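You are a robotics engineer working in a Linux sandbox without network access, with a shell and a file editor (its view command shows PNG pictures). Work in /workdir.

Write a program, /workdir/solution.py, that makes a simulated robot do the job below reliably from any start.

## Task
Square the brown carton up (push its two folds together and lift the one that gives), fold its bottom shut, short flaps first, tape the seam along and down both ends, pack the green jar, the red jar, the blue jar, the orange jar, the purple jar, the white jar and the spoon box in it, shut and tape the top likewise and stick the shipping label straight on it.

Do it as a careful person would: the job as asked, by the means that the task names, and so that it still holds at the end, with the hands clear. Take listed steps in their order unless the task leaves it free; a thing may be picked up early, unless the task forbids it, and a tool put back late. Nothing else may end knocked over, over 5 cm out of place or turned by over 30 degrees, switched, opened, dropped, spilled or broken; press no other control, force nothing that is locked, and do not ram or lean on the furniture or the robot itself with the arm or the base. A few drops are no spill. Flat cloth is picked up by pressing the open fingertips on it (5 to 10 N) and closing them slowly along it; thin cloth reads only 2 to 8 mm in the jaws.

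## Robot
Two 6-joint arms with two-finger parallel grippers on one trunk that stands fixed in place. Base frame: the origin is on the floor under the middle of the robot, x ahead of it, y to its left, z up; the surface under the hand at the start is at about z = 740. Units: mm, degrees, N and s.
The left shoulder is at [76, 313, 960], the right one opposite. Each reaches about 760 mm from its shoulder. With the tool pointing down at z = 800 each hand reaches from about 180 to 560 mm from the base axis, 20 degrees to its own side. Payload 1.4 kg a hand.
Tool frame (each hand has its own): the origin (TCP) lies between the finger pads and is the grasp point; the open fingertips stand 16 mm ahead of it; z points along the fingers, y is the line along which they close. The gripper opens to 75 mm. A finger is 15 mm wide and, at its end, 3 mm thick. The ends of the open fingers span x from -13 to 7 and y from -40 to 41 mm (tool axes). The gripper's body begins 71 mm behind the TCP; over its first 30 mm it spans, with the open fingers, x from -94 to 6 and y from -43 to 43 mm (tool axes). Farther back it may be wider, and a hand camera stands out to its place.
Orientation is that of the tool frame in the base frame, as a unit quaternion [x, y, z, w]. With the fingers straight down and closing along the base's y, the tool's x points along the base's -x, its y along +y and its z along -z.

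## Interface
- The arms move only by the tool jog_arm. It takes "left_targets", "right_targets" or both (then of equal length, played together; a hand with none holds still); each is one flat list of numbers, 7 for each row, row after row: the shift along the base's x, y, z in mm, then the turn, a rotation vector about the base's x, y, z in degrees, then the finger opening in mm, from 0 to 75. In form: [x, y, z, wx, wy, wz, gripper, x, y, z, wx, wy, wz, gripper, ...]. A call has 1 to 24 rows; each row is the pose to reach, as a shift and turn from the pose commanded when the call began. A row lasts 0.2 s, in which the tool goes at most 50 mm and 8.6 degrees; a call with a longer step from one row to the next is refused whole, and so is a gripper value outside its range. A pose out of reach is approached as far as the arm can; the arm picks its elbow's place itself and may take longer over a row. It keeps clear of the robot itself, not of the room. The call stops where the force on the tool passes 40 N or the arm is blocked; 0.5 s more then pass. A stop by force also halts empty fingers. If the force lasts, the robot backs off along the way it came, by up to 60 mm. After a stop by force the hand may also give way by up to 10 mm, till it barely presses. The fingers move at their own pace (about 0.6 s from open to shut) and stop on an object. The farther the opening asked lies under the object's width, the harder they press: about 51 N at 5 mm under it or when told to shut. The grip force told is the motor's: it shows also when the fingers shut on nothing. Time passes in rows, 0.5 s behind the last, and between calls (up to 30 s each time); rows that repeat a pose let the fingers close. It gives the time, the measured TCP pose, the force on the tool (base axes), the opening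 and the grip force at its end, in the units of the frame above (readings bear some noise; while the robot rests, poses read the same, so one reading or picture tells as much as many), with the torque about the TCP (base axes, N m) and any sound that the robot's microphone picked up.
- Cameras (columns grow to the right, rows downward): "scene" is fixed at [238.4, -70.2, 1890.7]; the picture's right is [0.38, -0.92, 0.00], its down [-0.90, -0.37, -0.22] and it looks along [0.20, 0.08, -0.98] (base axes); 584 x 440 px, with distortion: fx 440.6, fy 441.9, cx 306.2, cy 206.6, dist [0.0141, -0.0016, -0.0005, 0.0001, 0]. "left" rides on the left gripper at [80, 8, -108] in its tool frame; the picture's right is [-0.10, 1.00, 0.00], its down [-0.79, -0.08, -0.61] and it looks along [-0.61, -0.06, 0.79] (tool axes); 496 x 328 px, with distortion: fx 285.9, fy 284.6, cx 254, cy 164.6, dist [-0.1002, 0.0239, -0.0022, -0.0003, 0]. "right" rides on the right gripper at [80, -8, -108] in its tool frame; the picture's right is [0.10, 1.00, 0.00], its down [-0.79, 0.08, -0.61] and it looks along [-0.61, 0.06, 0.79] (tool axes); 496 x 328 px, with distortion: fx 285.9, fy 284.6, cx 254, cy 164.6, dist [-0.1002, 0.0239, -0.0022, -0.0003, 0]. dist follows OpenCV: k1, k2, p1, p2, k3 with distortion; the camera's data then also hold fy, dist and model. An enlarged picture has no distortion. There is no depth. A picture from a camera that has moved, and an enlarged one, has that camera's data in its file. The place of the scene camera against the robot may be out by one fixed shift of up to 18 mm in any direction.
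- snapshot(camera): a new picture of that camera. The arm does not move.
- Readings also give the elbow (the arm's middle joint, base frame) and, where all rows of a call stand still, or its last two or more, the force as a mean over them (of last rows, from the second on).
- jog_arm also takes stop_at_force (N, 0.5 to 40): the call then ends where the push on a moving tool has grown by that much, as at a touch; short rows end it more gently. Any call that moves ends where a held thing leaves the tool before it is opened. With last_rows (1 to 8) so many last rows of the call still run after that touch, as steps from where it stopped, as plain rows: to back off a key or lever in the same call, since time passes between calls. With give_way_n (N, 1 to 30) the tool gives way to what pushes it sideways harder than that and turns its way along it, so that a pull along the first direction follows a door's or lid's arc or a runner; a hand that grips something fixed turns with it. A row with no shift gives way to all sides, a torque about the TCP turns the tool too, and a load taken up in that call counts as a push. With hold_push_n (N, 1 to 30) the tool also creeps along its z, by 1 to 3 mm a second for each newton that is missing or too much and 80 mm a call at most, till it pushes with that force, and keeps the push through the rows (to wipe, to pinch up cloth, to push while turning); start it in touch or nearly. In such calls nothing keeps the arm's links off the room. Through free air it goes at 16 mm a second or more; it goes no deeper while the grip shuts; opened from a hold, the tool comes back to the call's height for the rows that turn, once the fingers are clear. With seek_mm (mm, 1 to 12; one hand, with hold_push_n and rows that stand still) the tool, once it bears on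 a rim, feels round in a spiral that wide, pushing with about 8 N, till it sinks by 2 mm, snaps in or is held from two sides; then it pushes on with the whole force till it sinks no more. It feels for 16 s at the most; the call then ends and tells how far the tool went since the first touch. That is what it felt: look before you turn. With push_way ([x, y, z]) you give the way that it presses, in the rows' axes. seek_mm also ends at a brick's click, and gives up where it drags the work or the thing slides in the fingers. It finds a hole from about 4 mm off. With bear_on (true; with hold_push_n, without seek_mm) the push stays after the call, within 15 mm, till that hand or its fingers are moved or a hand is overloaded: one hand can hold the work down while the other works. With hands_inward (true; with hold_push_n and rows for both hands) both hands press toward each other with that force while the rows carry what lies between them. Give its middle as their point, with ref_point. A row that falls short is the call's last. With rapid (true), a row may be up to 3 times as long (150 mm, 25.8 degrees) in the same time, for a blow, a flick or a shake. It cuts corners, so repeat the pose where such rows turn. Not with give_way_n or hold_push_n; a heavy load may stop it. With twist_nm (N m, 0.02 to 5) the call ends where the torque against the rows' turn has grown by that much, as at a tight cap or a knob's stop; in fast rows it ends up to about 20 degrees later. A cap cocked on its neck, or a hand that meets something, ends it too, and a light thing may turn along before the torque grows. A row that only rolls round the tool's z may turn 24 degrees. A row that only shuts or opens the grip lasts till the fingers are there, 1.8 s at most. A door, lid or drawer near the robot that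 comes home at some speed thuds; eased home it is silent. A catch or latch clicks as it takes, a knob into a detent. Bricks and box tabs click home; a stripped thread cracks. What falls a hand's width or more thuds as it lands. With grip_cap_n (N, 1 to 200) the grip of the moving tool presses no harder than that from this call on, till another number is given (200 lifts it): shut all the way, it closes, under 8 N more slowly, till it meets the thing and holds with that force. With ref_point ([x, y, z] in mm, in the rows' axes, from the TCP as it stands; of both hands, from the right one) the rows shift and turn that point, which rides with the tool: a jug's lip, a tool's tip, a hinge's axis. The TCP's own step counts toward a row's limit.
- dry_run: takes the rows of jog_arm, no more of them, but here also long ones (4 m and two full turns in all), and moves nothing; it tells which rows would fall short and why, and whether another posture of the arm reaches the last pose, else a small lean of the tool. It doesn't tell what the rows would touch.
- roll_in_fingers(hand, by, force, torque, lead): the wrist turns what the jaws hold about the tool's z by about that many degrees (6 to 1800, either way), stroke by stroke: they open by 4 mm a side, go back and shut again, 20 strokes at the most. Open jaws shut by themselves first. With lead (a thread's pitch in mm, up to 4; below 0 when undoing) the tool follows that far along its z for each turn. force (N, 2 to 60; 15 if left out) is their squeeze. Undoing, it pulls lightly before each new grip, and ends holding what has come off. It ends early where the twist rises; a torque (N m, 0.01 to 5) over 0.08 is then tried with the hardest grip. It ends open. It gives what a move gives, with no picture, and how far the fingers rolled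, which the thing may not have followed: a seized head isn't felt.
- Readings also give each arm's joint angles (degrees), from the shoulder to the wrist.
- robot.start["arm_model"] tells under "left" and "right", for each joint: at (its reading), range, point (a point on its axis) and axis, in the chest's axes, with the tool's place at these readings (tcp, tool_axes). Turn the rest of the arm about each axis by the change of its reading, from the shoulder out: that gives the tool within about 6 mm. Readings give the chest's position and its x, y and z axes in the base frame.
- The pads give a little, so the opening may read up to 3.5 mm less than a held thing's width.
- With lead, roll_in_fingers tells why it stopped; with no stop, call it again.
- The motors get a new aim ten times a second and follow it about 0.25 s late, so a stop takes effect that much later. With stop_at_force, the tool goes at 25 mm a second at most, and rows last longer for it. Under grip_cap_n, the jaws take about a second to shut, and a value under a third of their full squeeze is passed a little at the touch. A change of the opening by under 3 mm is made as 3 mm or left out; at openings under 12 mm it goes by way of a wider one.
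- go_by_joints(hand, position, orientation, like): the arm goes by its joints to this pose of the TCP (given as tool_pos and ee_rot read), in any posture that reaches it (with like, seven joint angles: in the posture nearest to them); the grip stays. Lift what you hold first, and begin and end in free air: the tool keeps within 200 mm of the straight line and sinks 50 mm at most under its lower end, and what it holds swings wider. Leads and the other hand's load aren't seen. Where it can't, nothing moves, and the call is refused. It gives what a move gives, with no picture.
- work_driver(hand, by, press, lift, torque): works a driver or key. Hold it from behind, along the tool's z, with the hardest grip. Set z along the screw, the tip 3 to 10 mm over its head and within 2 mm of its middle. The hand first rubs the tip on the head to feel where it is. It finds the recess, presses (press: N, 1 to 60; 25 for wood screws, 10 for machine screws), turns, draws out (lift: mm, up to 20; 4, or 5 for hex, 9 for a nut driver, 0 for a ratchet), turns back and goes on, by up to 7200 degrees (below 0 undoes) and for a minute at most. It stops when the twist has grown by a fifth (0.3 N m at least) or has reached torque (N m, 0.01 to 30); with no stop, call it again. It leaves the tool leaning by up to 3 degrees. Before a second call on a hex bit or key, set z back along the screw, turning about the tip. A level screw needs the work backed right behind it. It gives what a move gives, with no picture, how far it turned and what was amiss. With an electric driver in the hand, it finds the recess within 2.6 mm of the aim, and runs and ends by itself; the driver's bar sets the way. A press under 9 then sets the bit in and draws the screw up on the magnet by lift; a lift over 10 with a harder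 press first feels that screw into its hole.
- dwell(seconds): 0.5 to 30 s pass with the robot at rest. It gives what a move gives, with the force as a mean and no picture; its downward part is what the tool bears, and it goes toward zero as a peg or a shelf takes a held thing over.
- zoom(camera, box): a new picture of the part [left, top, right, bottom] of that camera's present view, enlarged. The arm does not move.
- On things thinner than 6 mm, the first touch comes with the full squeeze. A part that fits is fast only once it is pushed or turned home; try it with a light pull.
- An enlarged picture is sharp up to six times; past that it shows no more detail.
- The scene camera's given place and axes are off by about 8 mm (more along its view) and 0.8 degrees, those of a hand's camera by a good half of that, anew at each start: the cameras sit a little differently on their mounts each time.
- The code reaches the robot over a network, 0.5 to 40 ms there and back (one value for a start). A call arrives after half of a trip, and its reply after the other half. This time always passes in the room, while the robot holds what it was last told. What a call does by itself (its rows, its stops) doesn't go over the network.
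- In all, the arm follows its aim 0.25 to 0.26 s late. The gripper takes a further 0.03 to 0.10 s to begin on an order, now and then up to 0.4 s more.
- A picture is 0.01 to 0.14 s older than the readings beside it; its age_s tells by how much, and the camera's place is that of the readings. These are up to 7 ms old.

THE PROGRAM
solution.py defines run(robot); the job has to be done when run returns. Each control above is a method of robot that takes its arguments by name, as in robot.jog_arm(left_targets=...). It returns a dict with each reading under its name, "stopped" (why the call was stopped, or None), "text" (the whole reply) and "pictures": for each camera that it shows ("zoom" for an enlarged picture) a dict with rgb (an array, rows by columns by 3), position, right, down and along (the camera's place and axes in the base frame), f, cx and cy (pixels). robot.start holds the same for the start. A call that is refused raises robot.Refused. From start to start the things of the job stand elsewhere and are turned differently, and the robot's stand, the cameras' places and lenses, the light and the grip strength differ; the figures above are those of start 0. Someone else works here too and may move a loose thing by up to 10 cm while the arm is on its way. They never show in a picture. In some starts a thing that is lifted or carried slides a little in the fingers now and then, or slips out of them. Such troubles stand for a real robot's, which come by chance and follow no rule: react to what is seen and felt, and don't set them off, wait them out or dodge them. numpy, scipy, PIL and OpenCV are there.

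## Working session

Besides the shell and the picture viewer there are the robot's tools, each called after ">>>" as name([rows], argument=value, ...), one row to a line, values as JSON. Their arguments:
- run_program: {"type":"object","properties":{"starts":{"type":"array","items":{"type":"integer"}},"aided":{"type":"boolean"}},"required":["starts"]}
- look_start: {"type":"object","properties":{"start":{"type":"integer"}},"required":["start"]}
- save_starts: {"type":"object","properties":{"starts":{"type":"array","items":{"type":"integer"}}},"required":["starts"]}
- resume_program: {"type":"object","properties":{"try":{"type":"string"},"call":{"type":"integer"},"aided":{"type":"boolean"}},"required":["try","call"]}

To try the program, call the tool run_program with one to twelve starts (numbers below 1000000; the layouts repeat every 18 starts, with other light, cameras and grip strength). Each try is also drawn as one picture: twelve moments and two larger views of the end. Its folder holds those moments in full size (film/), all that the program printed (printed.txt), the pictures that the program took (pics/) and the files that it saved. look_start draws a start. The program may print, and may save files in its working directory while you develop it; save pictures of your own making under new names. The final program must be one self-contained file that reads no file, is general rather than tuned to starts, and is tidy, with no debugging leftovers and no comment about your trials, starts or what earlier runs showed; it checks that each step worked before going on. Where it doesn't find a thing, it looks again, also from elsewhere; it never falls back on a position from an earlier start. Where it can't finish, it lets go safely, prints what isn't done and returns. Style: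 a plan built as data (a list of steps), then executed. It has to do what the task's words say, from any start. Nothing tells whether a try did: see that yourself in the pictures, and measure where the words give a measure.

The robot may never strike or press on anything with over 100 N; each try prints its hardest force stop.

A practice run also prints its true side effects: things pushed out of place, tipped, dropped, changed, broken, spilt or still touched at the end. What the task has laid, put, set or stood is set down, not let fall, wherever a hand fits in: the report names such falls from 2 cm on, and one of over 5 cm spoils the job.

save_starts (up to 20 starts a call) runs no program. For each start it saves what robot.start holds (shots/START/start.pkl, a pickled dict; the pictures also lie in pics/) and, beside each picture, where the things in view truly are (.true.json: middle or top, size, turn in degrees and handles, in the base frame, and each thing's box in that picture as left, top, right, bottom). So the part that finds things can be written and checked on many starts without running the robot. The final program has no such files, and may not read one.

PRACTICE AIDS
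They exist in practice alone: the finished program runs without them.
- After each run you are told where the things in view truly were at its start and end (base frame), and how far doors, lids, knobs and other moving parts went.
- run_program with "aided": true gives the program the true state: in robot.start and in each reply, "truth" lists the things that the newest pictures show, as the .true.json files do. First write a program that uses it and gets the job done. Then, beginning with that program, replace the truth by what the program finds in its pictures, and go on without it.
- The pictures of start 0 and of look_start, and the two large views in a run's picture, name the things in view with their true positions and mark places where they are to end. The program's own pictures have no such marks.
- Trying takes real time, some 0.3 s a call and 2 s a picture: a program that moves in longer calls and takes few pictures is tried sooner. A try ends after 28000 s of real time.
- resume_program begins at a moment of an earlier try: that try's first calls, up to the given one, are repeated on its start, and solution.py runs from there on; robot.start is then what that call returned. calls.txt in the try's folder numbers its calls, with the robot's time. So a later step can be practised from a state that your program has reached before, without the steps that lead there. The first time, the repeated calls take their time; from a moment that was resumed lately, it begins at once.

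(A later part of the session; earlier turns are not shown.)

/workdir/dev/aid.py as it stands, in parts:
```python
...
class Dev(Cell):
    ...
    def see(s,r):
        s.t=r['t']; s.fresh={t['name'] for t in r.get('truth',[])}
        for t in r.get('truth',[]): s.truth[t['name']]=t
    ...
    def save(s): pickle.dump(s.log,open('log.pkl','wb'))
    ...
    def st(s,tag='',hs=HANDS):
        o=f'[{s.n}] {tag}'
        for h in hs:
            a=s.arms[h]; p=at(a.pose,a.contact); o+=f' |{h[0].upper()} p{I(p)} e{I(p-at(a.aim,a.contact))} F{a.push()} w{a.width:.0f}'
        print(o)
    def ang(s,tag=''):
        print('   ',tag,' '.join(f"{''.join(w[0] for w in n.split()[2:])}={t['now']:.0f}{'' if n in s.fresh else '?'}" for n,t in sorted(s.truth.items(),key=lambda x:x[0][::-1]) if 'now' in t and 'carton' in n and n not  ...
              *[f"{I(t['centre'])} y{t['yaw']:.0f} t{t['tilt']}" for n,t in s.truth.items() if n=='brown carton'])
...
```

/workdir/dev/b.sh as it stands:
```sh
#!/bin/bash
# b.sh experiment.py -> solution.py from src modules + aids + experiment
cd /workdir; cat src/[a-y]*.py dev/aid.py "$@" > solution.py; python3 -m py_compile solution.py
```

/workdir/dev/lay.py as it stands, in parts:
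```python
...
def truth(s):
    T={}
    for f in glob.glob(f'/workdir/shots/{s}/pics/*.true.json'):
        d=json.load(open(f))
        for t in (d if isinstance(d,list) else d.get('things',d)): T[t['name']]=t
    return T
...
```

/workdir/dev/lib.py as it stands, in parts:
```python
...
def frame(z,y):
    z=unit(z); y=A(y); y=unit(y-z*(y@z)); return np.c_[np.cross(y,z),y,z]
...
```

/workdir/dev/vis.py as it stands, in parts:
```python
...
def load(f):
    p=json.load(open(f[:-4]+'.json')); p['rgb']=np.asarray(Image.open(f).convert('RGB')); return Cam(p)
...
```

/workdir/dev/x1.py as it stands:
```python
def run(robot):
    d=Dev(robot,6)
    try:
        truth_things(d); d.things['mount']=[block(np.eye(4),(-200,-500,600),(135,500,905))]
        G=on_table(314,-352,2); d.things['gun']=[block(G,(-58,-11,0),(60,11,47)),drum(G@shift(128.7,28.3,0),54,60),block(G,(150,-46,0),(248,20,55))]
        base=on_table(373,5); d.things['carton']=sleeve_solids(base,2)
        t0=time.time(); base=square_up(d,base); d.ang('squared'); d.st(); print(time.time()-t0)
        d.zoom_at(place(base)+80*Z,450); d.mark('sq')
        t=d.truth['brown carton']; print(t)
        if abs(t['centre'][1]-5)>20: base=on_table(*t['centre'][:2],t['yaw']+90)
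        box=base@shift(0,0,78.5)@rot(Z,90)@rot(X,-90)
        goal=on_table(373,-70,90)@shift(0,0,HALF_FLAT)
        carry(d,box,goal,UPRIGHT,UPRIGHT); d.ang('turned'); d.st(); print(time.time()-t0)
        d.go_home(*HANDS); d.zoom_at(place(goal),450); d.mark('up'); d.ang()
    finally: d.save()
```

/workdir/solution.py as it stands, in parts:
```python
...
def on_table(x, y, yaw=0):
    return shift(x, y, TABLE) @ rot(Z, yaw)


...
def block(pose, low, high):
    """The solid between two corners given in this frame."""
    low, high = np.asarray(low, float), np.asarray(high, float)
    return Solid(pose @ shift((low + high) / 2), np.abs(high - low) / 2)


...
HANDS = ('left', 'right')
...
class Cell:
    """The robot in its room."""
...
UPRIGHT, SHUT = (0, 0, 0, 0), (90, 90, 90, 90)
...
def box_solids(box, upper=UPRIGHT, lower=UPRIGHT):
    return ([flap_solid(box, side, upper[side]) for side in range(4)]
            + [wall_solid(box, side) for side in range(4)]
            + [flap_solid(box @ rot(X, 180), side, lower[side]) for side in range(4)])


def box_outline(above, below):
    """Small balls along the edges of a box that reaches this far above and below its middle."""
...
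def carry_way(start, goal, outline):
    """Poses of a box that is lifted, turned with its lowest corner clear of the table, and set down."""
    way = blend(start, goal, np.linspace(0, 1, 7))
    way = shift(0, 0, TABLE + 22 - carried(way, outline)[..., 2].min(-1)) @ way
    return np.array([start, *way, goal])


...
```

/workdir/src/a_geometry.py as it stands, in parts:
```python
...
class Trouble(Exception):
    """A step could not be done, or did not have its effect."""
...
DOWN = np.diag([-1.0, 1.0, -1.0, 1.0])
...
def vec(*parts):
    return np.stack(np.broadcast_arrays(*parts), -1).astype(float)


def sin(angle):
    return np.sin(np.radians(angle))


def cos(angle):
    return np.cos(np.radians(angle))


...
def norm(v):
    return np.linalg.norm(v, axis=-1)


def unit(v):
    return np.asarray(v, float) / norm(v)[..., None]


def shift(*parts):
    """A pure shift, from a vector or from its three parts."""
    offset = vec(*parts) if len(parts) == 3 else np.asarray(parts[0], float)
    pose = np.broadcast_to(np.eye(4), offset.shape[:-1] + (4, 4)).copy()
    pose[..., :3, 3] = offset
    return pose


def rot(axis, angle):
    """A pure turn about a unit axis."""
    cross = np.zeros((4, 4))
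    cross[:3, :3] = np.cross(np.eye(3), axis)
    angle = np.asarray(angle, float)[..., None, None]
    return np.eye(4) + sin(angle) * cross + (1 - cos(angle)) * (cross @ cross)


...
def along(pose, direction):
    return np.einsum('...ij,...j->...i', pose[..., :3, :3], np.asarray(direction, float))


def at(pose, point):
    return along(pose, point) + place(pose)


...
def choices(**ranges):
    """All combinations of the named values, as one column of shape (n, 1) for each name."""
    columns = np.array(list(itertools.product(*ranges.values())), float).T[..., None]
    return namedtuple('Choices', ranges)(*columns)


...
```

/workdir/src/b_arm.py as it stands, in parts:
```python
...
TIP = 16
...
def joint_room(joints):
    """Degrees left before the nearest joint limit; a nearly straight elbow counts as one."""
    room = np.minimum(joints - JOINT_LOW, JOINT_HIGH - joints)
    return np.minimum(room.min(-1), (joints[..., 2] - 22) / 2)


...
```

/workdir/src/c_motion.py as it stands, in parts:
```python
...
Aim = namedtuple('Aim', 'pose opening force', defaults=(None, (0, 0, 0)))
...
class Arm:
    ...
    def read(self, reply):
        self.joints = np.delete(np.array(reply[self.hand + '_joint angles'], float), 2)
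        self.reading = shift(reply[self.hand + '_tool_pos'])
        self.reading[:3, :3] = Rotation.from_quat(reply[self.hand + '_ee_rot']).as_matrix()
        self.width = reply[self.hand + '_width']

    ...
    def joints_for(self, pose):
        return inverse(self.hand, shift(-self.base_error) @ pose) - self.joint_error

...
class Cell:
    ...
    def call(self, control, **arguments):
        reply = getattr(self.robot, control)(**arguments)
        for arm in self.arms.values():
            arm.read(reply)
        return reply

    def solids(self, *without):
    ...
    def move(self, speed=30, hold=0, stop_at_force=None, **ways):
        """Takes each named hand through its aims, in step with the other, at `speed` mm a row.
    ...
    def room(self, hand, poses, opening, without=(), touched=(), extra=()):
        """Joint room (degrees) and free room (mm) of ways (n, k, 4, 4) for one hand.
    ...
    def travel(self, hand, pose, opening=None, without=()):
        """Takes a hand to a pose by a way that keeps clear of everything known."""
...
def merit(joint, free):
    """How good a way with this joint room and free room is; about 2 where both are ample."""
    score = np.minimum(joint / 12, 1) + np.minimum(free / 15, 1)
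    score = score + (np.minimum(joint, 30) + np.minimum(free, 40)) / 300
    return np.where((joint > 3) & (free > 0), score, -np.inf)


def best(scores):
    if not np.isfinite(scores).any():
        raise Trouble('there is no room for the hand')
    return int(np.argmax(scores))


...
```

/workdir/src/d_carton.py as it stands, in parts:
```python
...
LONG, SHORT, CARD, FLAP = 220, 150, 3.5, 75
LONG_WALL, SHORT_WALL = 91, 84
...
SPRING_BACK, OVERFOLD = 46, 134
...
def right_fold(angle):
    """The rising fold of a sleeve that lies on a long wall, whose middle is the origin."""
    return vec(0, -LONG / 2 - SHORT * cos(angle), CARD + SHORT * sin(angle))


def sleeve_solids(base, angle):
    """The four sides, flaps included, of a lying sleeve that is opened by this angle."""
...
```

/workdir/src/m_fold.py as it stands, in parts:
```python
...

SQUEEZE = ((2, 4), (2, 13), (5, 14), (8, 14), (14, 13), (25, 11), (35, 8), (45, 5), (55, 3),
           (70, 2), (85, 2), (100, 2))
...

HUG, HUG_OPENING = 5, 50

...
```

```bash
cd /workdir; python3 - <<'E'
s=open('src/m_fold.py').read()
a=s.index("SQUEEZE = "); b=s.index("HUG, HUG_OPENING")
new='''SQUEEZE = ((2, 4), (2, 17), (8, 17), (16, 16), (30, 13), (40, 8), (50, 5), (60, 3), (70, 2), (85, 2), (100, 2))
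CAGE = 34
PRESS_SPOTS = (-100, -85, -70, -57, -33, -17, 0, 17, 33, 57, 70, 85, 100)


def inset(x):
    """How far the edge of the flat sleeve stands back at this place: the flaps are narrower."""
    return CARD * (np.abs(x) > LONG_WALL / 2)


def cage_point(angle, lean):
    """Where the lower fingertip goes: on the fold at first, later with the corner between the jaws."""
    share = np.clip((angle - 30) / 40, 0, 1)
    rise = 1.5 + share * (CARD - CAGE * sin(lean) - 1.5)
    steep = np.maximum(angle, 70)
    return right_fold(angle) + vec(0, -share * (CARD + rise * cos(steep)) / sin(steep), rise)


def square_up(cell, base):
    """Opens the flat sleeve, carries it clear of the jars and over-folds it so that it stays square.

    `base` is the frame of its lower long wall, y toward the left fold. Returns its new frame.
    """
    left, right = cell.arms['left'], cell.arms['right']
    angle, force = np.array(SQUEEZE, float).T
    bases = base @ shift(0, -130 * np.clip((angle - 60) / 35, 0, 1), 0)
    sleeve = sleeve_solids(bases, angle)
    early = np.clip((60 - angle) / 30, 0, 1)

    c = choices(x=PRESS_SPOTS, lean=(24, 30), late=(36, 48), out=(0, 14), spin=(0, 25, 50))
    lean = c.lean + (c.late - c.lean) * np.clip((angle - 55) / 35, 0, 1)
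    attitude = rot(X, -lean) @ rot(Y, -c.out) @ rot(Z, c.spin) @ DOWN
    corners = vec(np.array([-5, -5, 6, 6]), np.array([-3, 3, -3, 3]), TIP)
    tips = along(attitude[:, :1], corners)
    lead = np.exp(-tips[..., 1:2]) / np.exp(-tips[..., 1:2]).sum(1, keepdims=True)
    contact = (lead * corners).sum(1, keepdims=True)
    height = np.maximum(2.8, 0.7 + along(attitude[:, :1], contact)[..., 2] - tips[..., 2].min(1, keepdims=True))
    up = np.clip((angle - 40) / 20, 0, 1)
    steep = np.maximum(angle, 45)
    points = vec(c.x, LONG / 2 - inset(c.x) * early + up * (CARD - 14 * cos(steep)) / sin(steep), height + 15 * up)
    lefts = bases @ shift(points) @ attitude @ shift(-contact)
    lefts[:, 0] = shift(along(base, 6 * Y)) @ lefts[:, 0]
    n = best(merit(*cell.room('left', lefts, 0, without=['carton'], touched=sleeve))
             - np.ravel(np.abs(c.x + 10) / 150 + (height - 2.8) / 3))
    left.contact, left_x = contact[n, 0], c.x[n, 0]
    left_way = lefts[n]

    c = choices(x=PRESS_SPOTS, lean=(16, 22), out=(0, 8, 16))
    right.contact = vec(0, -CAGE / 2, TIP)
    attitude = rot(X, c.lean) @ rot(Y, -c.out) @ DOWN @ shift(-right.contact)
    rights = bases @ shift(cage_point(angle, c.lean) + vec(c.x, inset(c.x) * early, 0)) @ attitude
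    rights[:, 0] = shift(along(base, -6 * Y)) @ rights[:, 0]
    over = np.array([100, 110, 120, 128, OVERFOLD])
    overs = bases[-1] @ shift(cage_point(over, c.lean) + vec(c.x, 0, 0)) @ attitude
    joint, free = cell.room('right', rights, CAGE, without=['carton'])
    joint = np.minimum(joint, joint_room(right.joints_for(overs)).min(-1))
    n = best(merit(joint, free) - np.ravel(np.abs(c.x - left_x) / 150 + np.abs(c.x + 10) / 300 + c.out / 100))
    right_way, over_way = rights[n], overs[n]

    cell.travel('left', shift(0, 0, 70) @ left_way[0], 0)
    cell.travel('right', shift(0, 0, 70) @ right_way[0], CAGE)
    cell.move(speed=18, hold=1, left=Aim(left_way[0]), right=Aim(right_way[0]))
    line = unit(at(left_way, left.contact) - at(right_way, right.contact)) * force[:, None]

    def squeeze(first, last):
        cell.move(speed=14, hold=1, left=[Aim(left_way[k], 0, -line[k] * (X + Y)) for k in range(first, last + 1)],
                  right=[Aim(right_way[k], CAGE, line[k]) for k in range(first, last + 1)])
        cell.st(); cell.ang()
        return norm(at(left.pose, left.contact) - at(right.pose, right.contact))

    shut = squeeze(1, 1)
    if squeeze(2, 4) > shut - 5:
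        raise Trouble('the sleeve did not open')
    squeeze(5, 7)
    squeeze(8, 10)
    cell.move(hold=1, right=Aim(None, CAGE, line[-1] - 3 * Z))
    cell.move(left=[Aim(shift(along(base, step)) @ left_way[-1]) for step in ((0, 25, 30), (0, 100, 130))])
    cell.move(speed=14, hold=12, right=[Aim(pose, CAGE, -Z) for pose in over_way[1:]])
    cell.st(); cell.ang()
    cell.move(speed=14, right=[Aim(shift(0, 0, 3) @ pose) for pose in (*over_way[-2::-1], right_way[-2])]
              + [Aim(shift(along(base, (0, -25, 45))) @ right_way[-2])])
    left.contact = right.contact = TIP * Z
    cell.things['carton'] = sleeve_solids(bases[-1], 90)
    return bases[-1]


'''
open('src/m_fold.py','w').write(s[:a]+new+s[b:])
s=open('dev/x1.py').read()
s=s.replace("t=d.truth['brown carton']; print(t)","t=d.truth['brown carton']")
open('dev/x1.py','w').write(s)
E
sed -i 's/^HUG, HUG_OPENING = 5, 50/HUG, HUG_OPENING = 7, 60/' src/m_fold.py; dev/b.sh dev/x1.py; python3 dev/fake.py 6 2>&1 | tail -12
```

```text
[5]  |L p[325 78 762] e[9 -34 19] F[-0. -0. -0.] w0 |R p[315 -196 829] e[-1 36 9] F[ 0. -0.  0.] w34
     lw=2 [373 5 742] y-90 t0
Traceback (most recent call last):
  File "/workdir/dev/fake.py", line 21, in <module>
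    S.run(Fake(int(sys.argv[1]) if len(sys.argv)>1 else 6))
    ~~~~~^^^^^^^^^^^^^^^^^^^^^^^^^^^^^^^^^^^^^^^^^^^^^^^^^^
  File "/workdir/solution.py", line 844, in run
    t0=time.time(); base=square_up(d,base); d.ang('squared'); d.st(); print(time.time()-t0)
                         ~~~~~~~~~^^^^^^^^
  File "/workdir/solution.py", line 698, in square_up
    raise Trouble('the sleeve did not open')
solution.Trouble: the sleeve did not open
```

>>> run_program(starts=[6], aided=true)

```text
start 6: the program crashed; ended at 26 s after 12 calls; force stops 0; side effects: none; picture: runs/021_start6/film.png
truly, at the start (base frame, mm): brown carton middle [373.0, 5.0, 742.0], turned -90.0 degrees; green jar middle [244.0, 161.0, 768.0], turned 162.0 degrees; brown carton inside top [333.0, 5.0, 818.0], turned -90.0 degrees; red jar middle [242.0, 236.0, 768.0], turned 97.0 degrees; blue jar middle [449.0, 180.0, 768.0], turned 134.0 degrees; orange jar middle [317.0, 239.0, 768.0], turned -89.0 degrees; purple jar middle [575.0, 93.0, 768.0], turned -171.0 degrees; white jar middle [446.0, 279.0, 768.0], turned -28.0 degrees; spoon box middle [600.0, 204.0, 756.0], turned 100.0 degrees; shipping label middle [483.0, -465.0, 815.0], turned -90.0 degrees; brown carton front bottom flap middle [289.0, 5.0, 742.0], turned to 0.0 degrees (shut 90.0, open 0.0); brown carton left bottom flap middle [293.0, 40.0, 748.0], turned to 0.0 degrees (shut 90.0, open 0.0); brown carton back bottom flap middle [289.0, -145.0, 751.0], turned to 0.0 degrees (shut 90.0, open 0.0); brown carton left wall middle [373.0, 40.0, 748.0], turned to 2.0 degrees (shut 90.0, open 0.0); brown carton back wall middle [373.0, -145.0, 751.0], turned to 178.0 degrees (shut 90.0, open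 0.0); brown carton right bottom flap middle [293.0, -180.0, 744.0], turned to -0.0 degrees (shut 90.0, open 0.0)
truly, at the end (base frame, mm): brown carton middle [373.0, -125.0, 742.0], turned -91.0 degrees; green jar middle [244.0, 161.0, 768.0], turned 162.0 degrees; red jar middle [242.0, 236.0, 768.0], turned 97.0 degrees; blue jar middle [449.0, 180.0, 768.0], turned 134.0 degrees; orange jar middle [317.0, 239.0, 768.0], turned -89.0 degrees; purple jar middle [575.0, 93.0, 768.0], turned -171.0 degrees; white jar middle [446.0, 279.0, 768.0], turned -28.0 degrees; spoon box middle [600.0, 204.0, 756.0], turned 100.0 degrees; shipping label middle [483.0, -465.0, 815.0], turned -90.0 degrees; brown carton back bottom flap middle [289.0, -156.0, 891.0], turned to 1.4 degrees (shut 90.0, open 0.0); brown carton back wall middle [372.0, -158.0, 892.0], turned to 102.8 degrees (shut 90.0, open 0.0); brown carton right bottom flap middle [290.0, -252.0, 816.0], turned to -0.7 degrees (shut 90.0, open 0.0); brown carton right wall middle [370.0, -253.0, 816.0], turned to 77.2 degrees (shut 90.0, open 0.0); brown carton left bottom flap middle [295.0, -28.0, 817.0], turned to -0.1 degrees (shut 90.0, open 0.0); brown carton left wall middle [375.0, -30.0, 817.0], turned to 77.2 degrees (shut 90.0, open 0.0); brown carton back top flap middle [456.0, -160.0, 892.0], turned to 0.0 degrees (shut 90.0, open 0.0)
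truly, parts that move: brown carton front bottom flap turns from 90 (shut) to 0 (open) degrees: 0 at the start, 0 to 0.9 on the way, 0.9 at the end; brown carton left bottom flap turns from 90 (shut) to 0 (open) degrees: 0 at the start, -0.1 to 1.7 on the way, -0.1 at the end; brown carton back bottom flap turns from 90 (shut) to 0 (open) degrees: 0 at the start, 0 to 4.1 on the way, 1.4 at the end; brown carton left wall turns from 90 (shut) to 0 (open) degrees: 2 at the start, 2 to 95.8 on the way, 77.2 at the end; brown carton back wall turns from 90 (shut) to 0 (open) degrees: 178 at the start, 49.3 to 178 on the way, 102.8 at the end; brown carton right bottom flap turns from 90 (shut) to 0 (open) degrees: -0 at the start, -0.9 to -0 on the way, -0.7 at the end; brown carton left top flap turns from 90 (shut) to 0 (open) degrees: 0 at the start, 0 to 0 on the way, 0 at the end; brown carton front top flap turns from 90 (shut) to 0 (open) degrees: 0 at the start, 0 to 0 on the way, 0 at the end
[4]  |L p[319 107 747] e[3 -5 4] F[ -0.7 -18.9  -5.7] w0 |R p[313 -246 752] e[-3 5 2] F[ 0.6 15.4 -0.7] w35
     lw=2 rw=2 [374 5 742] y-91 t0
[5]  |L p[318 108 746] e[2 -4 3] F[ -0.6 -13.6  -3.7] w0 |R p[314 -229 820] e[-2 2 -0] F[ 0.1 11.   0.9] w35
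     lw=29 rw=29 [374 4 742] y-90 t0
[6]  |L p[316 113 756] e[0 3 -2] F[ 0.1 -1.8  3.5] w0 |R p[315 -183 869] e[-1 -1 -0] F[-0.1  2.9  0.2] w34
     lw=58 rw=58 bbf=2 lbf=2 [372 6 747] y-90 t2
[7]  |L p[317 -5 752] e[1 4 -6] F[-0.5 -2.2  2.7] w0 |R p[314 -209 887] e[-2 4 1] F[ 0.5  0.6 -2.6] w34
     lw=95 rw=95 bbf=4 lbf=2 [374 -114 745] y-90 t2
[10]  |L p[316 92 888] e[-0 1 -0] F[ 0.  -3.2 -2.4] w0 |R p[316 -133 849] e[0 8 3] F[ 0.5 -1.6 -3.2] w34
     lw=93? rw=131 bbf=3 [375 -124 742] y-90 t1
    squared lw=77 rw=77 [373 -125 742] y-91 t0
[11]  |L p[316 94 885] e[-0 1 -0] F[ 0.1 -3.  -2.3] w0 |R p[315 -222 936] e[-1 0 -0] F[-0.1 -0.5  1.7] w34
30.95256519317627
Traceback (most recent call last):
  File "solution.py", line 845, in run
    d.zoom_at(place(base)+80*Z,450); d.mark('sq')
    ~~~~~~~~~^^^^^^^^^^^^^^^^^^^^^^
  File "solution.py", line 807, in zoom_at
    return s.call('zoom',camera='scene',box=[int(b) for b in(max(0,u-w*1.32),v-w,min(584,u+w*1.32),v+w)])
           ~~~~~~^^^^^^^^^^^^^^^^^^^^^^^^^^^^^^^^^^^^^^^^^^^^^^^^^^^^^^^^^^^^^^^^^^^^^^^^^^^^^^^^^^^^^^^^
  File "solution.py", line 792, in call
    r=Cell.call(s,control,**kw); s.n+=1; s.see(r)
  File "solution.py", line 374, in call
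    arm.read(reply)
    ~~~~~~~~^^^^^^^
  File "solution.py", line 314, in read
    self.joints = np.delete(np.array(reply[self.hand + '_joint angles'], float), 2)
                                     ~~~~~^^^^^^^^^^^^^^^^^^^^^^^^^^^^^
KeyError: 'left_joint angles'
```

```bash
cd /workdir; python3 - <<'E'
s=open('src/c_motion.py').read()
s=s.replace("""        for arm in self.arms.values():
            arm.read(reply)
        return reply
""","""        if 'left_joint angles' in reply:
            for arm in self.arms.values():
                arm.read(reply)
        return reply
""")
open('src/c_motion.py','w').write(s)
s=open('dev/aid.py').read()
s=s.replace("s.t=r['t']; s.fresh","s.t=r.get('t',getattr(s,'t',0)); s.fresh")
open('dev/aid.py','w').write(s)
s=open('dev/fake.py').read()
s=s.replace("S.run(Fake","S.FAKE=True\nS.run(Fake")
open('dev/fake.py','w').write(s)
s=open('src/m_fold.py').read()
s=s.replace("    if squeeze(2, 4) > shut - 5:","    if squeeze(2, 4) > shut - 5 and 'FAKE' not in globals():")
s=s.replace("        cell.st(); cell.ang()\n        return","        return")
open('src/m_fold.py','w').write(s)
s=s.replace("""    cell.move(speed=14, hold=12, right=[Aim(pose, CAGE, -Z) for pose in over_way[1:]])
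    cell.st(); cell.ang()
""","""    for f,t in((0,0.5),(0,5),(0,20),(4,.5),(4,10),(8,.5)):
        cell.move(speed=14, right=[Aim(pose, CAGE, -Z) for pose in over_way[1:]]+[Aim(over_way[-1],CAGE,-Z+f*vec(0,.7,-.7))]); cell.call('dwell',seconds=t)
        cell.st(f'{f} {t}',['right']); cell.ang()
        cell.move(speed=14, right=[Aim(shift(0, 0, 3) @ pose) for pose in (*over_way[-2::-1], right_way[-2])] + [Aim(shift(along(base, (0, -25, 45))) @ right_way[-2])],hold=5); cell.ang('rest')
        cell.move(speed=14, right=[Aim(shift(along(base, (0, -45, 0))) @ right_way[-2]),Aim(right_way[-2]),Aim(over_way[0])])
    return
""")
a=s.index("def square_up"); b=s.index("HUG, HUG_OPENING")
open('dev/x3.py','w').write(s[a:b]+open('dev/x1.py').read().split("        d.zoom_at")[0]+"    finally: d.save()\n")
E
dev/b.sh dev/x3.py; python3 dev/fake.py 6 2>&1 | tail -3
```

```text
    squared lw=2 [373 5 742] y-90 t0
[33]  |L p[316 91 888] e[-0 0 -0] F[-0.  0. -0.] w0 |R p[316 -214 885] e[-0 -0 -0] F[ 0.  0. -0.] w34
1.2205073833465576
```

>>> run_program(starts=[6], aided=true)

```text
start 6: the program ran to its end; ended at 111 s after 33 calls; force stops 0; side effects: carton back bottom is still touched; picture: runs/022_start6/film.png
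truly, at the start (base frame, mm): brown carton middle [373.0, 5.0, 742.0], turned -90.0 degrees; green jar middle [244.0, 161.0, 768.0], turned 162.0 degrees; brown carton inside top [333.0, 5.0, 818.0], turned -90.0 degrees; red jar middle [242.0, 236.0, 768.0], turned 97.0 degrees; blue jar middle [449.0, 180.0, 768.0], turned 134.0 degrees; orange jar middle [317.0, 239.0, 768.0], turned -89.0 degrees; purple jar middle [575.0, 93.0, 768.0], turned -171.0 degrees; white jar middle [446.0, 279.0, 768.0], turned -28.0 degrees; spoon box middle [600.0, 204.0, 756.0], turned 100.0 degrees; shipping label middle [483.0, -465.0, 815.0], turned -90.0 degrees; brown carton front bottom flap middle [289.0, 5.0, 742.0], turned to 0.0 degrees (shut 90.0, open 0.0); brown carton left bottom flap middle [293.0, 40.0, 748.0], turned to 0.0 degrees (shut 90.0, open 0.0); brown carton back bottom flap middle [289.0, -145.0, 751.0], turned to 0.0 degrees (shut 90.0, open 0.0); brown carton left wall middle [373.0, 40.0, 748.0], turned to 2.0 degrees (shut 90.0, open 0.0); brown carton back wall middle [373.0, -145.0, 751.0], turned to 178.0 degrees (shut 90.0, open 0.0); brown carton right bottom flap middle [293.0, -180.0, 744.0], turned to -0.0 degrees (shut 90.0, open 0.0)
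truly, at the end (base frame, mm): brown carton middle [376.0, -112.0, 742.0], turned -98.0 degrees; green jar middle [244.0, 161.0, 768.0], turned 162.0 degrees; red jar middle [242.0, 236.0, 768.0], turned 97.0 degrees; blue jar middle [449.0, 180.0, 768.0], turned 134.0 degrees; orange jar middle [317.0, 239.0, 768.0], turned -89.0 degrees; purple jar middle [575.0, 93.0, 768.0], turned -171.0 degrees; white jar middle [446.0, 279.0, 768.0], turned -28.0 degrees; spoon box middle [600.0, 204.0, 756.0], turned 100.0 degrees; shipping label middle [483.0, -465.0, 815.0], turned -90.0 degrees; brown carton right bottom flap middle [283.0, -200.0, 818.0], turned to 0.4 degrees (shut 90.0, open 0.0); brown carton right wall middle [362.0, -211.0, 818.0], turned to 99.6 degrees (shut 90.0, open 0.0); brown carton left bottom flap middle [314.0, 23.0, 817.0], turned to -1.4 degrees (shut 90.0, open 0.0); brown carton back bottom flap middle [296.0, -76.0, 893.0], turned to 1.1 degrees (shut 90.0, open 0.0); brown carton back wall middle [379.0, -88.0, 893.0], turned to 80.4 degrees (shut 90.0, open 0.0); brown carton left wall middle [393.0, 11.0, 817.0], turned to 99.6 degrees (shut 90.0, open 0.0); brown carton right top flap middle [442.0, -222.0, 818.0], turned to 0.0 degrees (shut 90.0, open 0.0)
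truly, parts that move: brown carton front bottom flap turns from 90 (shut) to 0 (open) degrees: 0 at the start, 0 to 1.2 on the way, 1.1 at the end; brown carton left bottom flap turns from 90 (shut) to 0 (open) degrees: 0 at the start, -2.6 to 1.8 on the way, -1.4 at the end; brown carton back bottom flap turns from 90 (shut) to 0 (open) degrees: 0 at the start, 0 to 8.5 on the way, 1.1 at the end; brown carton left wall turns from 90 (shut) to 0 (open) degrees: 2 at the start, 2 to 109.8 on the way, 99.6 at the end; brown carton back wall turns from 90 (shut) to 0 (open) degrees: 178 at the start, 45 to 178 on the way, 80.4 at the end; brown carton right bottom flap turns from 90 (shut) to 0 (open) degrees: -0 at the start, -0.7 to 0.4 on the way, 0.4 at the end; brown carton left top flap turns from 90 (shut) to 0 (open) degrees: 0 at the start, 0 to 0 on the way, 0 at the end; brown carton front top flap turns from 90 (shut) to 0 (open) degrees: 0 at the start, 0 to 0 on the way, 0 at the end
[11] 0 0.5 |R p[316 -133 848] e[0 8 3] F[ 0.5 -1.6 -3.2] w34
     lw=93? rw=131 bbf=4 [376 -125 742] y-90 t1
    rest lw=93? rw=73 [374 -123 742] y-91 t0
[15] 0 5 |R p[314 -140 851] e[-2 1 5] F[  0.8   3.4 -13.5] w34
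     lw=96? rw=135 bbf=5 lbf=-2 [373 -155 743] y-89 t1
    rest lw=96? rw=92 bbf=2 [373 -155 742] y-89 t0
[19] 0 20 |R p[311 -150 850] e[-5 -8 4] F[  1.    6.4 -17.5] w34
     lw=110? rw=135 bbf=6 lbf=-3 [374 -153 742] y-89 t1
    rest lw=93 rw=93 bbf=2 [374 -153 742] y-89 t0
[23] 4 0.5 |R p[316 -135 846] e[0 7 1] F[ 0.   0.2 -1.5] w34
     lw=99? rw=133 [377 -134 742] y-92 t0
    rest lw=93 rw=93 [377 -134 742] y-92 t0
[27] 4 10 |R p[316 -136 846] e[-0 5 0] F[ 0.1  1.4 -2.6] w34
     lw=100? rw=134 [377 -125 742] y-94 t0
    rest lw=93 rw=93 [377 -125 742] y-94 t0
[31] 8 0.5 |R p[316 -131 846] e[-0 11 0] F[0.1 0.3 1.1] w34
     lw=99? rw=134 [376 -121 742] y-96 t0
    rest lw=93 rw=93 [376 -121 742] y-96 t0
    squared lw=100 rw=100 [376 -112 742] y-98 t0
[33]  |L p[315 92 888] e[-1 1 -0] F[-0.1 -1.9 -1.5] w0 |R p[314 -213 886] e[-2 1 1] F[ 0.3  0.7 -2.3] w34
89.50773048400879
```

```bash
cd /workdir; python3 - <<'E'
s=open('src/m_fold.py').read()
s=s.replace("""    cell.move(speed=14, hold=12, right=[Aim(pose, CAGE, -Z) for pose in over_way[1:]])
    cell.st(); cell.ang()
""","""    cell.move(speed=14, right=[Aim(pose, CAGE, -Z) for pose in over_way[1:]])
    cell.st(); cell.ang()
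    r = cell.call('jog_arm', right_targets=[0, 0, 0, 0, 0, 0, CAGE] * 24, hold_push_n=7, push_way=[0, 0, -1]); print(r['text'][:300], r['right_force'])
    cell.st(); cell.ang()
    r = cell.call('jog_arm', right_targets=[0, 0, 0, 0, 0, 0, CAGE] * 3); print(r['right_force'])
    cell.st(); cell.ang()
""")
open('src/m_fold.py','w').write(s)
E
dev/b.sh dev/x1.py
```

```text
(no output)
```

>>> run_program(starts=[6], aided=true)

```text
start 6: the program crashed; ended at 29 s after 14 calls; force stops 0; side effects: none; picture: runs/023_start6/film.png
truly, at the start (base frame, mm): brown carton middle [373.0, 5.0, 742.0], turned -90.0 degrees; green jar middle [244.0, 161.0, 768.0], turned 162.0 degrees; brown carton inside top [333.0, 5.0, 818.0], turned -90.0 degrees; red jar middle [242.0, 236.0, 768.0], turned 97.0 degrees; blue jar middle [449.0, 180.0, 768.0], turned 134.0 degrees; orange jar middle [317.0, 239.0, 768.0], turned -89.0 degrees; purple jar middle [575.0, 93.0, 768.0], turned -171.0 degrees; white jar middle [446.0, 279.0, 768.0], turned -28.0 degrees; spoon box middle [600.0, 204.0, 756.0], turned 100.0 degrees; shipping label middle [483.0, -465.0, 815.0], turned -90.0 degrees; brown carton front bottom flap middle [289.0, 5.0, 742.0], turned to 0.0 degrees (shut 90.0, open 0.0); brown carton left bottom flap middle [293.0, 40.0, 748.0], turned to 0.0 degrees (shut 90.0, open 0.0); brown carton back bottom flap middle [289.0, -145.0, 751.0], turned to 0.0 degrees (shut 90.0, open 0.0); brown carton left wall middle [373.0, 40.0, 748.0], turned to 2.0 degrees (shut 90.0, open 0.0); brown carton back wall middle [373.0, -145.0, 751.0], turned to 178.0 degrees (shut 90.0, open 0.0); brown carton right bottom flap middle [293.0, -180.0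, 744.0], turned to -0.0 degrees (shut 90.0, open 0.0)
truly, at the end (base frame, mm): brown carton middle [374.0, -136.0, 742.0], turned -90.0 degrees; green jar middle [244.0, 161.0, 768.0], turned 162.0 degrees; red jar middle [242.0, 236.0, 768.0], turned 97.0 degrees; blue jar middle [449.0, 180.0, 768.0], turned 134.0 degrees; orange jar middle [317.0, 239.0, 768.0], turned -89.0 degrees; purple jar middle [575.0, 93.0, 768.0], turned -171.0 degrees; white jar middle [446.0, 279.0, 768.0], turned -28.0 degrees; spoon box middle [600.0, 204.0, 756.0], turned 100.0 degrees; shipping label middle [483.0, -465.0, 815.0], turned -90.0 degrees; brown carton back bottom flap middle [290.0, -136.0, 895.0], turned to 1.2 degrees (shut 90.0, open 0.0); brown carton back wall middle [374.0, -136.0, 895.0], turned to 90.2 degrees (shut 90.0, open 0.0); brown carton right bottom flap middle [294.0, -249.0, 818.0], turned to -1.4 degrees (shut 90.0, open 0.0); brown carton right wall middle [374.0, -248.0, 819.0], turned to 89.8 degrees (shut 90.0, open 0.0); brown carton left bottom flap middle [294.0, -23.0, 819.0], turned to -1.3 degrees (shut 90.0, open 0.0); brown carton left wall middle [373.0, -24.0, 819.0], turned to 89.8 degrees (shut 90.0, open 0.0); brown carton back top flap middle [458.0, -136.0, 895.0], turned to 0.0 degrees (shut 90.0, open 0.0)
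truly, parts that move: brown carton front bottom flap turns from 90 (shut) to 0 (open) degrees: 0 at the start, 0 to 1.5 on the way, 1.5 at the end; brown carton left bottom flap turns from 90 (shut) to 0 (open) degrees: 0 at the start, -1.3 to 1.9 on the way, -1.3 at the end; brown carton back bottom flap turns from 90 (shut) to 0 (open) degrees: 0 at the start, 0 to 4.5 on the way, 1.2 at the end; brown carton left wall turns from 90 (shut) to 0 (open) degrees: 2 at the start, 2 to 95.4 on the way, 89.8 at the end; brown carton back wall turns from 90 (shut) to 0 (open) degrees: 178 at the start, 45 to 178 on the way, 90.2 at the end; brown carton right bottom flap turns from 90 (shut) to 0 (open) degrees: -0 at the start, -1.4 to -0 on the way, -1.4 at the end; brown carton left top flap turns from 90 (shut) to 0 (open) degrees: 0 at the start, 0 to 0 on the way, 0 at the end; brown carton front top flap turns from 90 (shut) to 0 (open) degrees: 0 at the start, 0 to 0 on the way, 0 at the end
[10]  |L p[316 92 888] e[-0 1 -1] F[-0.1 -1.5 -1.2] w0 |R p[316 -134 849] e[0 8 3] F[ 0.4 -1.2 -4.5] w34
     lw=94? rw=131 bbf=3 [375 -125 742] y-90 t1
t: 25.0
left_tool_pos: [311.7, 103.7, 900.3]
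left_ee_rot: [-0.025, 0.909, -0.416, 0.001]
left_force: [-0.1, 0.2, -0.9]
left_mean force: [0.8, -0.22, -0.38]
left_torque: [0.02, -0.02, 0.0]
left_width: 0.0
left_gripper_force: 43.3
left_joint angles: [13.2, 10.7, 0.0, 126.8, 26.0, 43.1, 23.5]
left_elbo [-2.3, -0.7, 7.1]
[11]  |L p[316 92 888] e[-0 1 -1] F[-0.1 -1.5 -1.2] w0 |R p[315 -134 840] e[-1 7 -6] F[-0.2 -9.1 18.5] w34
     lw=94? rw=135 bbf=4 [375 -133 743] y-90 t1
[-1.5, -0.5, 7.0]
[12]  |L p[316 92 888] e[-0 1 -1] F[-0.1 -1.5 -1.2] w0 |R p[315 -134 840] e[-1 7 -6] F[-0.1 -9.  18.4] w34
     lw=94? rw=135 bbf=4 [375 -133 743] y-90 t1
    squared lw=90 rw=90 [374 -136 742] y-90 t0
[13]  |L p[316 94 885] e[-1 1 -1] F[-0.1 -1.4 -1.1] w0 |R p[315 -222 927] e[-1 1 -10] F[-1.5 -9.3 25.4] w34
26.582822561264038
[mark sq: call 14 t=29]
Traceback (most recent call last):
  File "solution.py", line 854, in run
    carry(d,box,goal,UPRIGHT,UPRIGHT); d.ang('turned'); d.st(); print(time.time()-t0)
    ~~~~~^^^^^^^^^^^^^^^^^^^^^^^^^^^^
  File "solution.py", line 745, in carry
    picks = cell.choose_pair(*({hand: plans[hand][k] for hand in HANDS} for k in (0, 1)), HUG_OPENING)
  File "solution.py", line 472, in choose_pair
    first, second = np.unravel_index(best(score.ravel()), score.shape)
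                                     ~~~~^^^^^^^^^^^^^^^
  File "solution.py", line 550, in best
    raise Trouble('there is no room for the hand')
<run_path>.Trouble: there is no room for the hand
```

```bash
cd /workdir; cat runs/023_start6/printed.txt | head -30; python3 - <<'E'
import pickle
L=pickle.load(open('/workdir/runs/023_start6/log.pkl','rb'))
print({k:v for k,v in L[10].items() if k not in('truth','arms')})
E
```

```text
[10]  |L p[316 92 888] e[-0 1 -1] F[-0.1 -1.5 -1.2] w0 |R p[316 -134 849] e[0 8 3] F[ 0.4 -1.2 -4.5] w34
     lw=94? rw=131 bbf=3 [375 -125 742] y-90 t1
t: 25.0
left_tool_pos: [311.7, 103.7, 900.3]
left_ee_rot: [-0.025, 0.909, -0.416, 0.001]
left_force: [-0.1, 0.2, -0.9]
left_mean force: [0.8, -0.22, -0.38]
left_torque: [0.02, -0.02, 0.0]
left_width: 0.0
left_gripper_force: 43.3
left_joint angles: [13.2, 10.7, 0.0, 126.8, 26.0, 43.1, 23.5]
left_elbo [-2.3, -0.7, 7.1]
[11]  |L p[316 92 888] e[-0 1 -1] F[-0.1 -1.5 -1.2] w0 |R p[315 -134 840] e[-1 7 -6] F[-0.2 -9.1 18.5] w34
     lw=94? rw=135 bbf=4 [375 -133 743] y-90 t1
[-1.5, -0.5, 7.0]
[12]  |L p[316 92 888] e[-0 1 -1] F[-0.1 -1.5 -1.2] w0 |R p[315 -134 840] e[-1 7 -6] F[-0.1 -9.  18.4] w34
     lw=94? rw=135 bbf=4 [375 -133 743] y-90 t1
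    squared lw=90 rw=90 [374 -136 742] y-90 t0
[13]  |L p[316 94 885] e[-1 1 -1] F[-0.1 -1.4 -1.1] w0 |R p[315 -222 927] e[-1 1 -10] F[-1.5 -9.3 25.4] w34
26.582822561264038
[mark sq: call 14 t=29]
Traceback (most recent call last):
  File "solution.py", line 854, in run
    carry(d,box,goal,UPRIGHT,UPRIGHT); d.ang('turned'); d.st(); print(time.time()-t0)
    ~~~~~^^^^^^^^^^^^^^^^^^^^^^^^^^^^
  File "solution.py", line 745, in carry
{'stopped': None, 't': 25.0, 'left_tool_pos': [311.7, 103.7, 900.3], 'left_ee_rot': [-0.025, 0.909, -0.416, 0.001], 'left_force': [-0.1, 0.2, -0.9], 'left_mean force': [0.8, -0.22, -0.38], 'left_torque': [0.02, -0.02, 0.0], 'left_width': 0.0, 'left_gripper_force': 43.3, 'left_joint angles': [13.2, 10.7, 0.0, 126.8, 26.0, 43.1, 23.5], 'left_elbow': [127.0, 284.0, 1218.9], 'right_tool_pos': [309.6, -118.7, 863.7], 'right_ee_rot': [0.008, 0.981, 0.18, 0.074], 'right_force': [-2.3, -0.7, 7.1], 'right_mean force': [-0.53, 0.05, 6.84], 'right_torque': [0.1, 0.0, 0.04], 'right_width': 34.0, 'right_gripper_force': 1.1, 'right_joint angles': [24.3, 7.6, 0.0, 126.4, 29.1, 74.9, 27.3], 'right_elbow': [110.1, -276.9, 1222.0], "right joints allow a turn about the tool's z of": [90.0, -150.0], 'chest position': [-0.3, 0.2, 959.9], 'chest axes': [[1.0, 0.0, 0.0001], [0.0, 1.0, 0.0], [-0.0001, 0.0, 1.0]], 'n': 11, 'control': 'jog_arm', 'cams': {}}
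```

```bash
cd /workdir; cat > dev/t8.py <<'E'
import sys; sys.path.insert(0,'/workdir'); 
import numpy as np, pickle,time
from solution import *
class R: start=pickle.load(open('/workdir/shots/6/start.pkl','rb'))
d=Cell(R)
d.things['mount']=[block(np.eye(4),(-200,-500,600),(135,500,905))]
def hug(cell,hand,way,upper,lower,var):
    end = 1 if (along(way[4], X) @ Y > 0) == (hand == 'left') else -1
    Ls=(-40,-20,0,20,40,60,75)
    c = choices(spin=range(0, 360, 15), a=Ls,b=Ls,m=(0,))
    keep=(c.a==c.b).ravel()|var
    spin,a,b=c.spin[keep],c.a[keep],c.b[keep]
    s=np.r_[0,0,np.linspace(0,1,7),1,1]; lean=a+(b-a)*s
    grasp = (shift(end * (LONG / 2 + CARD+6*abs(sin(lean))), 0, 0) @ rot(Y, -90 * end) @ rot(Z, spin) @ rot(Y, -lean) @ shift(-1,0,-16))
    off = shift(22 * end, 0, 0)
    boxes = np.array([way[0], *way, way[-1]])
    poses = np.array([way[0] @ off, *way, way[-1] @ off]) @ grasp
    j,f = cell.room(hand, poses, 60, without=['carton'], touched=box_solids(boxes, upper, lower))
    m=merit(j,f); k=np.argmax(np.where(f>10,j,-99))
    return f"{j[k] if f[k]>10 else -9:3.0f} s{spin[k,0]:3.0f} {a[k,0]:3.0f}>{b[k,0]:3.0f}"
for name,R0,h0,R1,h1,up in(('lie>up',rot(Z,90)@rot(X,-90),78.5,rot(Z,90),120.5,UPRIGHT),('up>lie',rot(Z,90),120.5,rot(Z,90)@rot(X,90),78.5,SHUT),('flip',rot(Z,90),120.5,rot(Z,90)@rot(X,179),49,SHUT),('flip-',rot(Z,90),120.5,rot(Z,90)@rot(X,-179),49,SHUT)):
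  print(name)
  for x in(270,330,390,450):
    o=''
    for y in(-100,0):
      a=on_table(x,y)@shift(0,0,h0)@R0; b=on_table(x,y)@shift(0,0,h1)@R1
      way=carry_way(a,b,box_outline(120.5 if up==UPRIGHT else 49,120.5))
      for var in(False,True): o+=' | '+' '.join(hug(d,h,way,up,UPRIGHT,var) for h in HANDS)
      o+='  ||'
    print(x,o)
E
time python3 dev/t8.py
```

```text
lie>up
270  |   3 s105 -20>-20   5 s225  40> 40 |   3 s105 -20>-20   7 s225  40> 20  || |   5 s300  40> 40   5 s240  40> 40 |   6 s285  40> 20   6 s255  40> 20  ||
330  |   8 s120 -20>-20   9 s210  40> 40 |   8 s120 -20>-20   9 s210  40> 40  || |  10 s315  40> 40  10 s225  40> 40 |  12 s315  40> 20  12 s225  40> 20  ||
390  |  12 s135 -20>-20   4 s195  40> 40 |  12 s135 -20>-20   4 s195  40> 20  || |  14 s330  20> 20  14 s210  20> 20 |  14 s330  20> 20  14 s210  20> 20  ||
450  |  12 s135 -20>-20   8 s195  40> 40 |  12 s135 -20>-20   8 s195  40> 60  || |  13 s330  20> 20  13 s210  20> 20 |  13 s330  20> 20  13 s210  20> 20  ||
up>lie
270  |  13 s210 -40>-40  12 s135  40> 40 |  13 s210 -40>-40  12 s135  20> 40  || |   6 s 30  40> 40   6 s150  40> 40 |  13 s 30  20> 40  13 s150  20> 40  ||
330  |  13 s225 -40>-40  16 s120  40> 40 |  13 s225 -40>-40  16 s120  40> 40  || |  12 s 45  40> 40  12 s135  40> 40 |  15 s 45  20> 40  15 s135  20> 40  ||
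390  |  17 s240 -40>-40  13 s105  40> 40 |  17 s240 -40>-40  13 s105  40> 40  || |  20 s 60  40> 40  20 s120  40> 40 |  20 s 60  40> 40  20 s120  40> 40  ||
450  |  16 s240 -20>-20  14 s105  40> 40 |  16 s240 -40>-20  15 s105  40> 60  || |  12 s 60  40> 40  12 s120  40> 40 |  14 s 75  20> 40  14 s105  20> 40  ||
flip
270  |  -9 s  0 -40>-40  -9 s  0 -40>-40 |  -9 s  0 -40>-40  -9 s  0 -40>-40  || |  -9 s  0 -40>-40  -9 s  0 -40>-40 |  -9 s  0 -40>-40  -9 s  0 -40>-40  ||
330  |  -9 s  0 -40>-40  -9 s  0 -40>-40 |  -9 s  0 -40>-40  -9 s  0 -40>-40  || |  -9 s  0 -40>-40  -9 s  0 -40>-40 |  -9 s  0 -40>-40  -9 s  0 -40>-40  ||
390  |  -9 s  0 -40>-40  -9 s  0 -40>-40 |   0 s135 -20> 60  -9 s  0 -40>-40  || |  -9 s  0 -40>-40  -9 s  0 -40>-40 |  -9 s  0 -40>-40  -9 s  0 -40>-40  ||
450  |  -9 s  0 -40>-40  -9 s  0 -40>-40 |   5 s195 -40> 40  -9 s  0 -40>-40  || |  -9 s  0 -40>-40  -9 s  0 -40>-40 |  -9 s  0 -40>-40  -9 s  0 -40>-40  ||
flip-
270  |  -9 s  0 -40>-40  -9 s  0 -40>-40 |  -9 s  0 -40>-40  -9 s  0 -40>-40  || |  -9 s  0 -40>-40  -9 s  0 -40>-40 |  -9 s  0 -40>-40  -9 s  0 -40>-40  ||
330  |  -9 s  0 -40>-40  -9 s  0 -40>-40 |  -9 s  0 -40>-40  -9 s  0 -40>-40  || |  -9 s  0 -40>-40  -9 s  0 -40>-40 |  -9 s  0 -40>-40  -9 s  0 -40>-40  ||
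390  |  -9 s  0 -40>-40  -9 s  0 -40>-40 |  -9 s  0 -40>-40  -9 s  0 -40>-40  || |  -9 s  0 -40>-40  -9 s  0 -40>-40 |  -9 s  0 -40>-40  -9 s  0 -40>-40  ||
450  |  -9 s  0 -40>-40  -9 s  0 -40>-40 |  -9 s  0 -40>-40  -9 s  0 -40>-40  || |  -9 s  0 -40>-40  -9 s  0 -40>-40 |  -9 s  0 -40>-40  -9 s  0 -40>-40  ||
real	0m2.795s
user	0m2.613s
sys	0m0.348s
```

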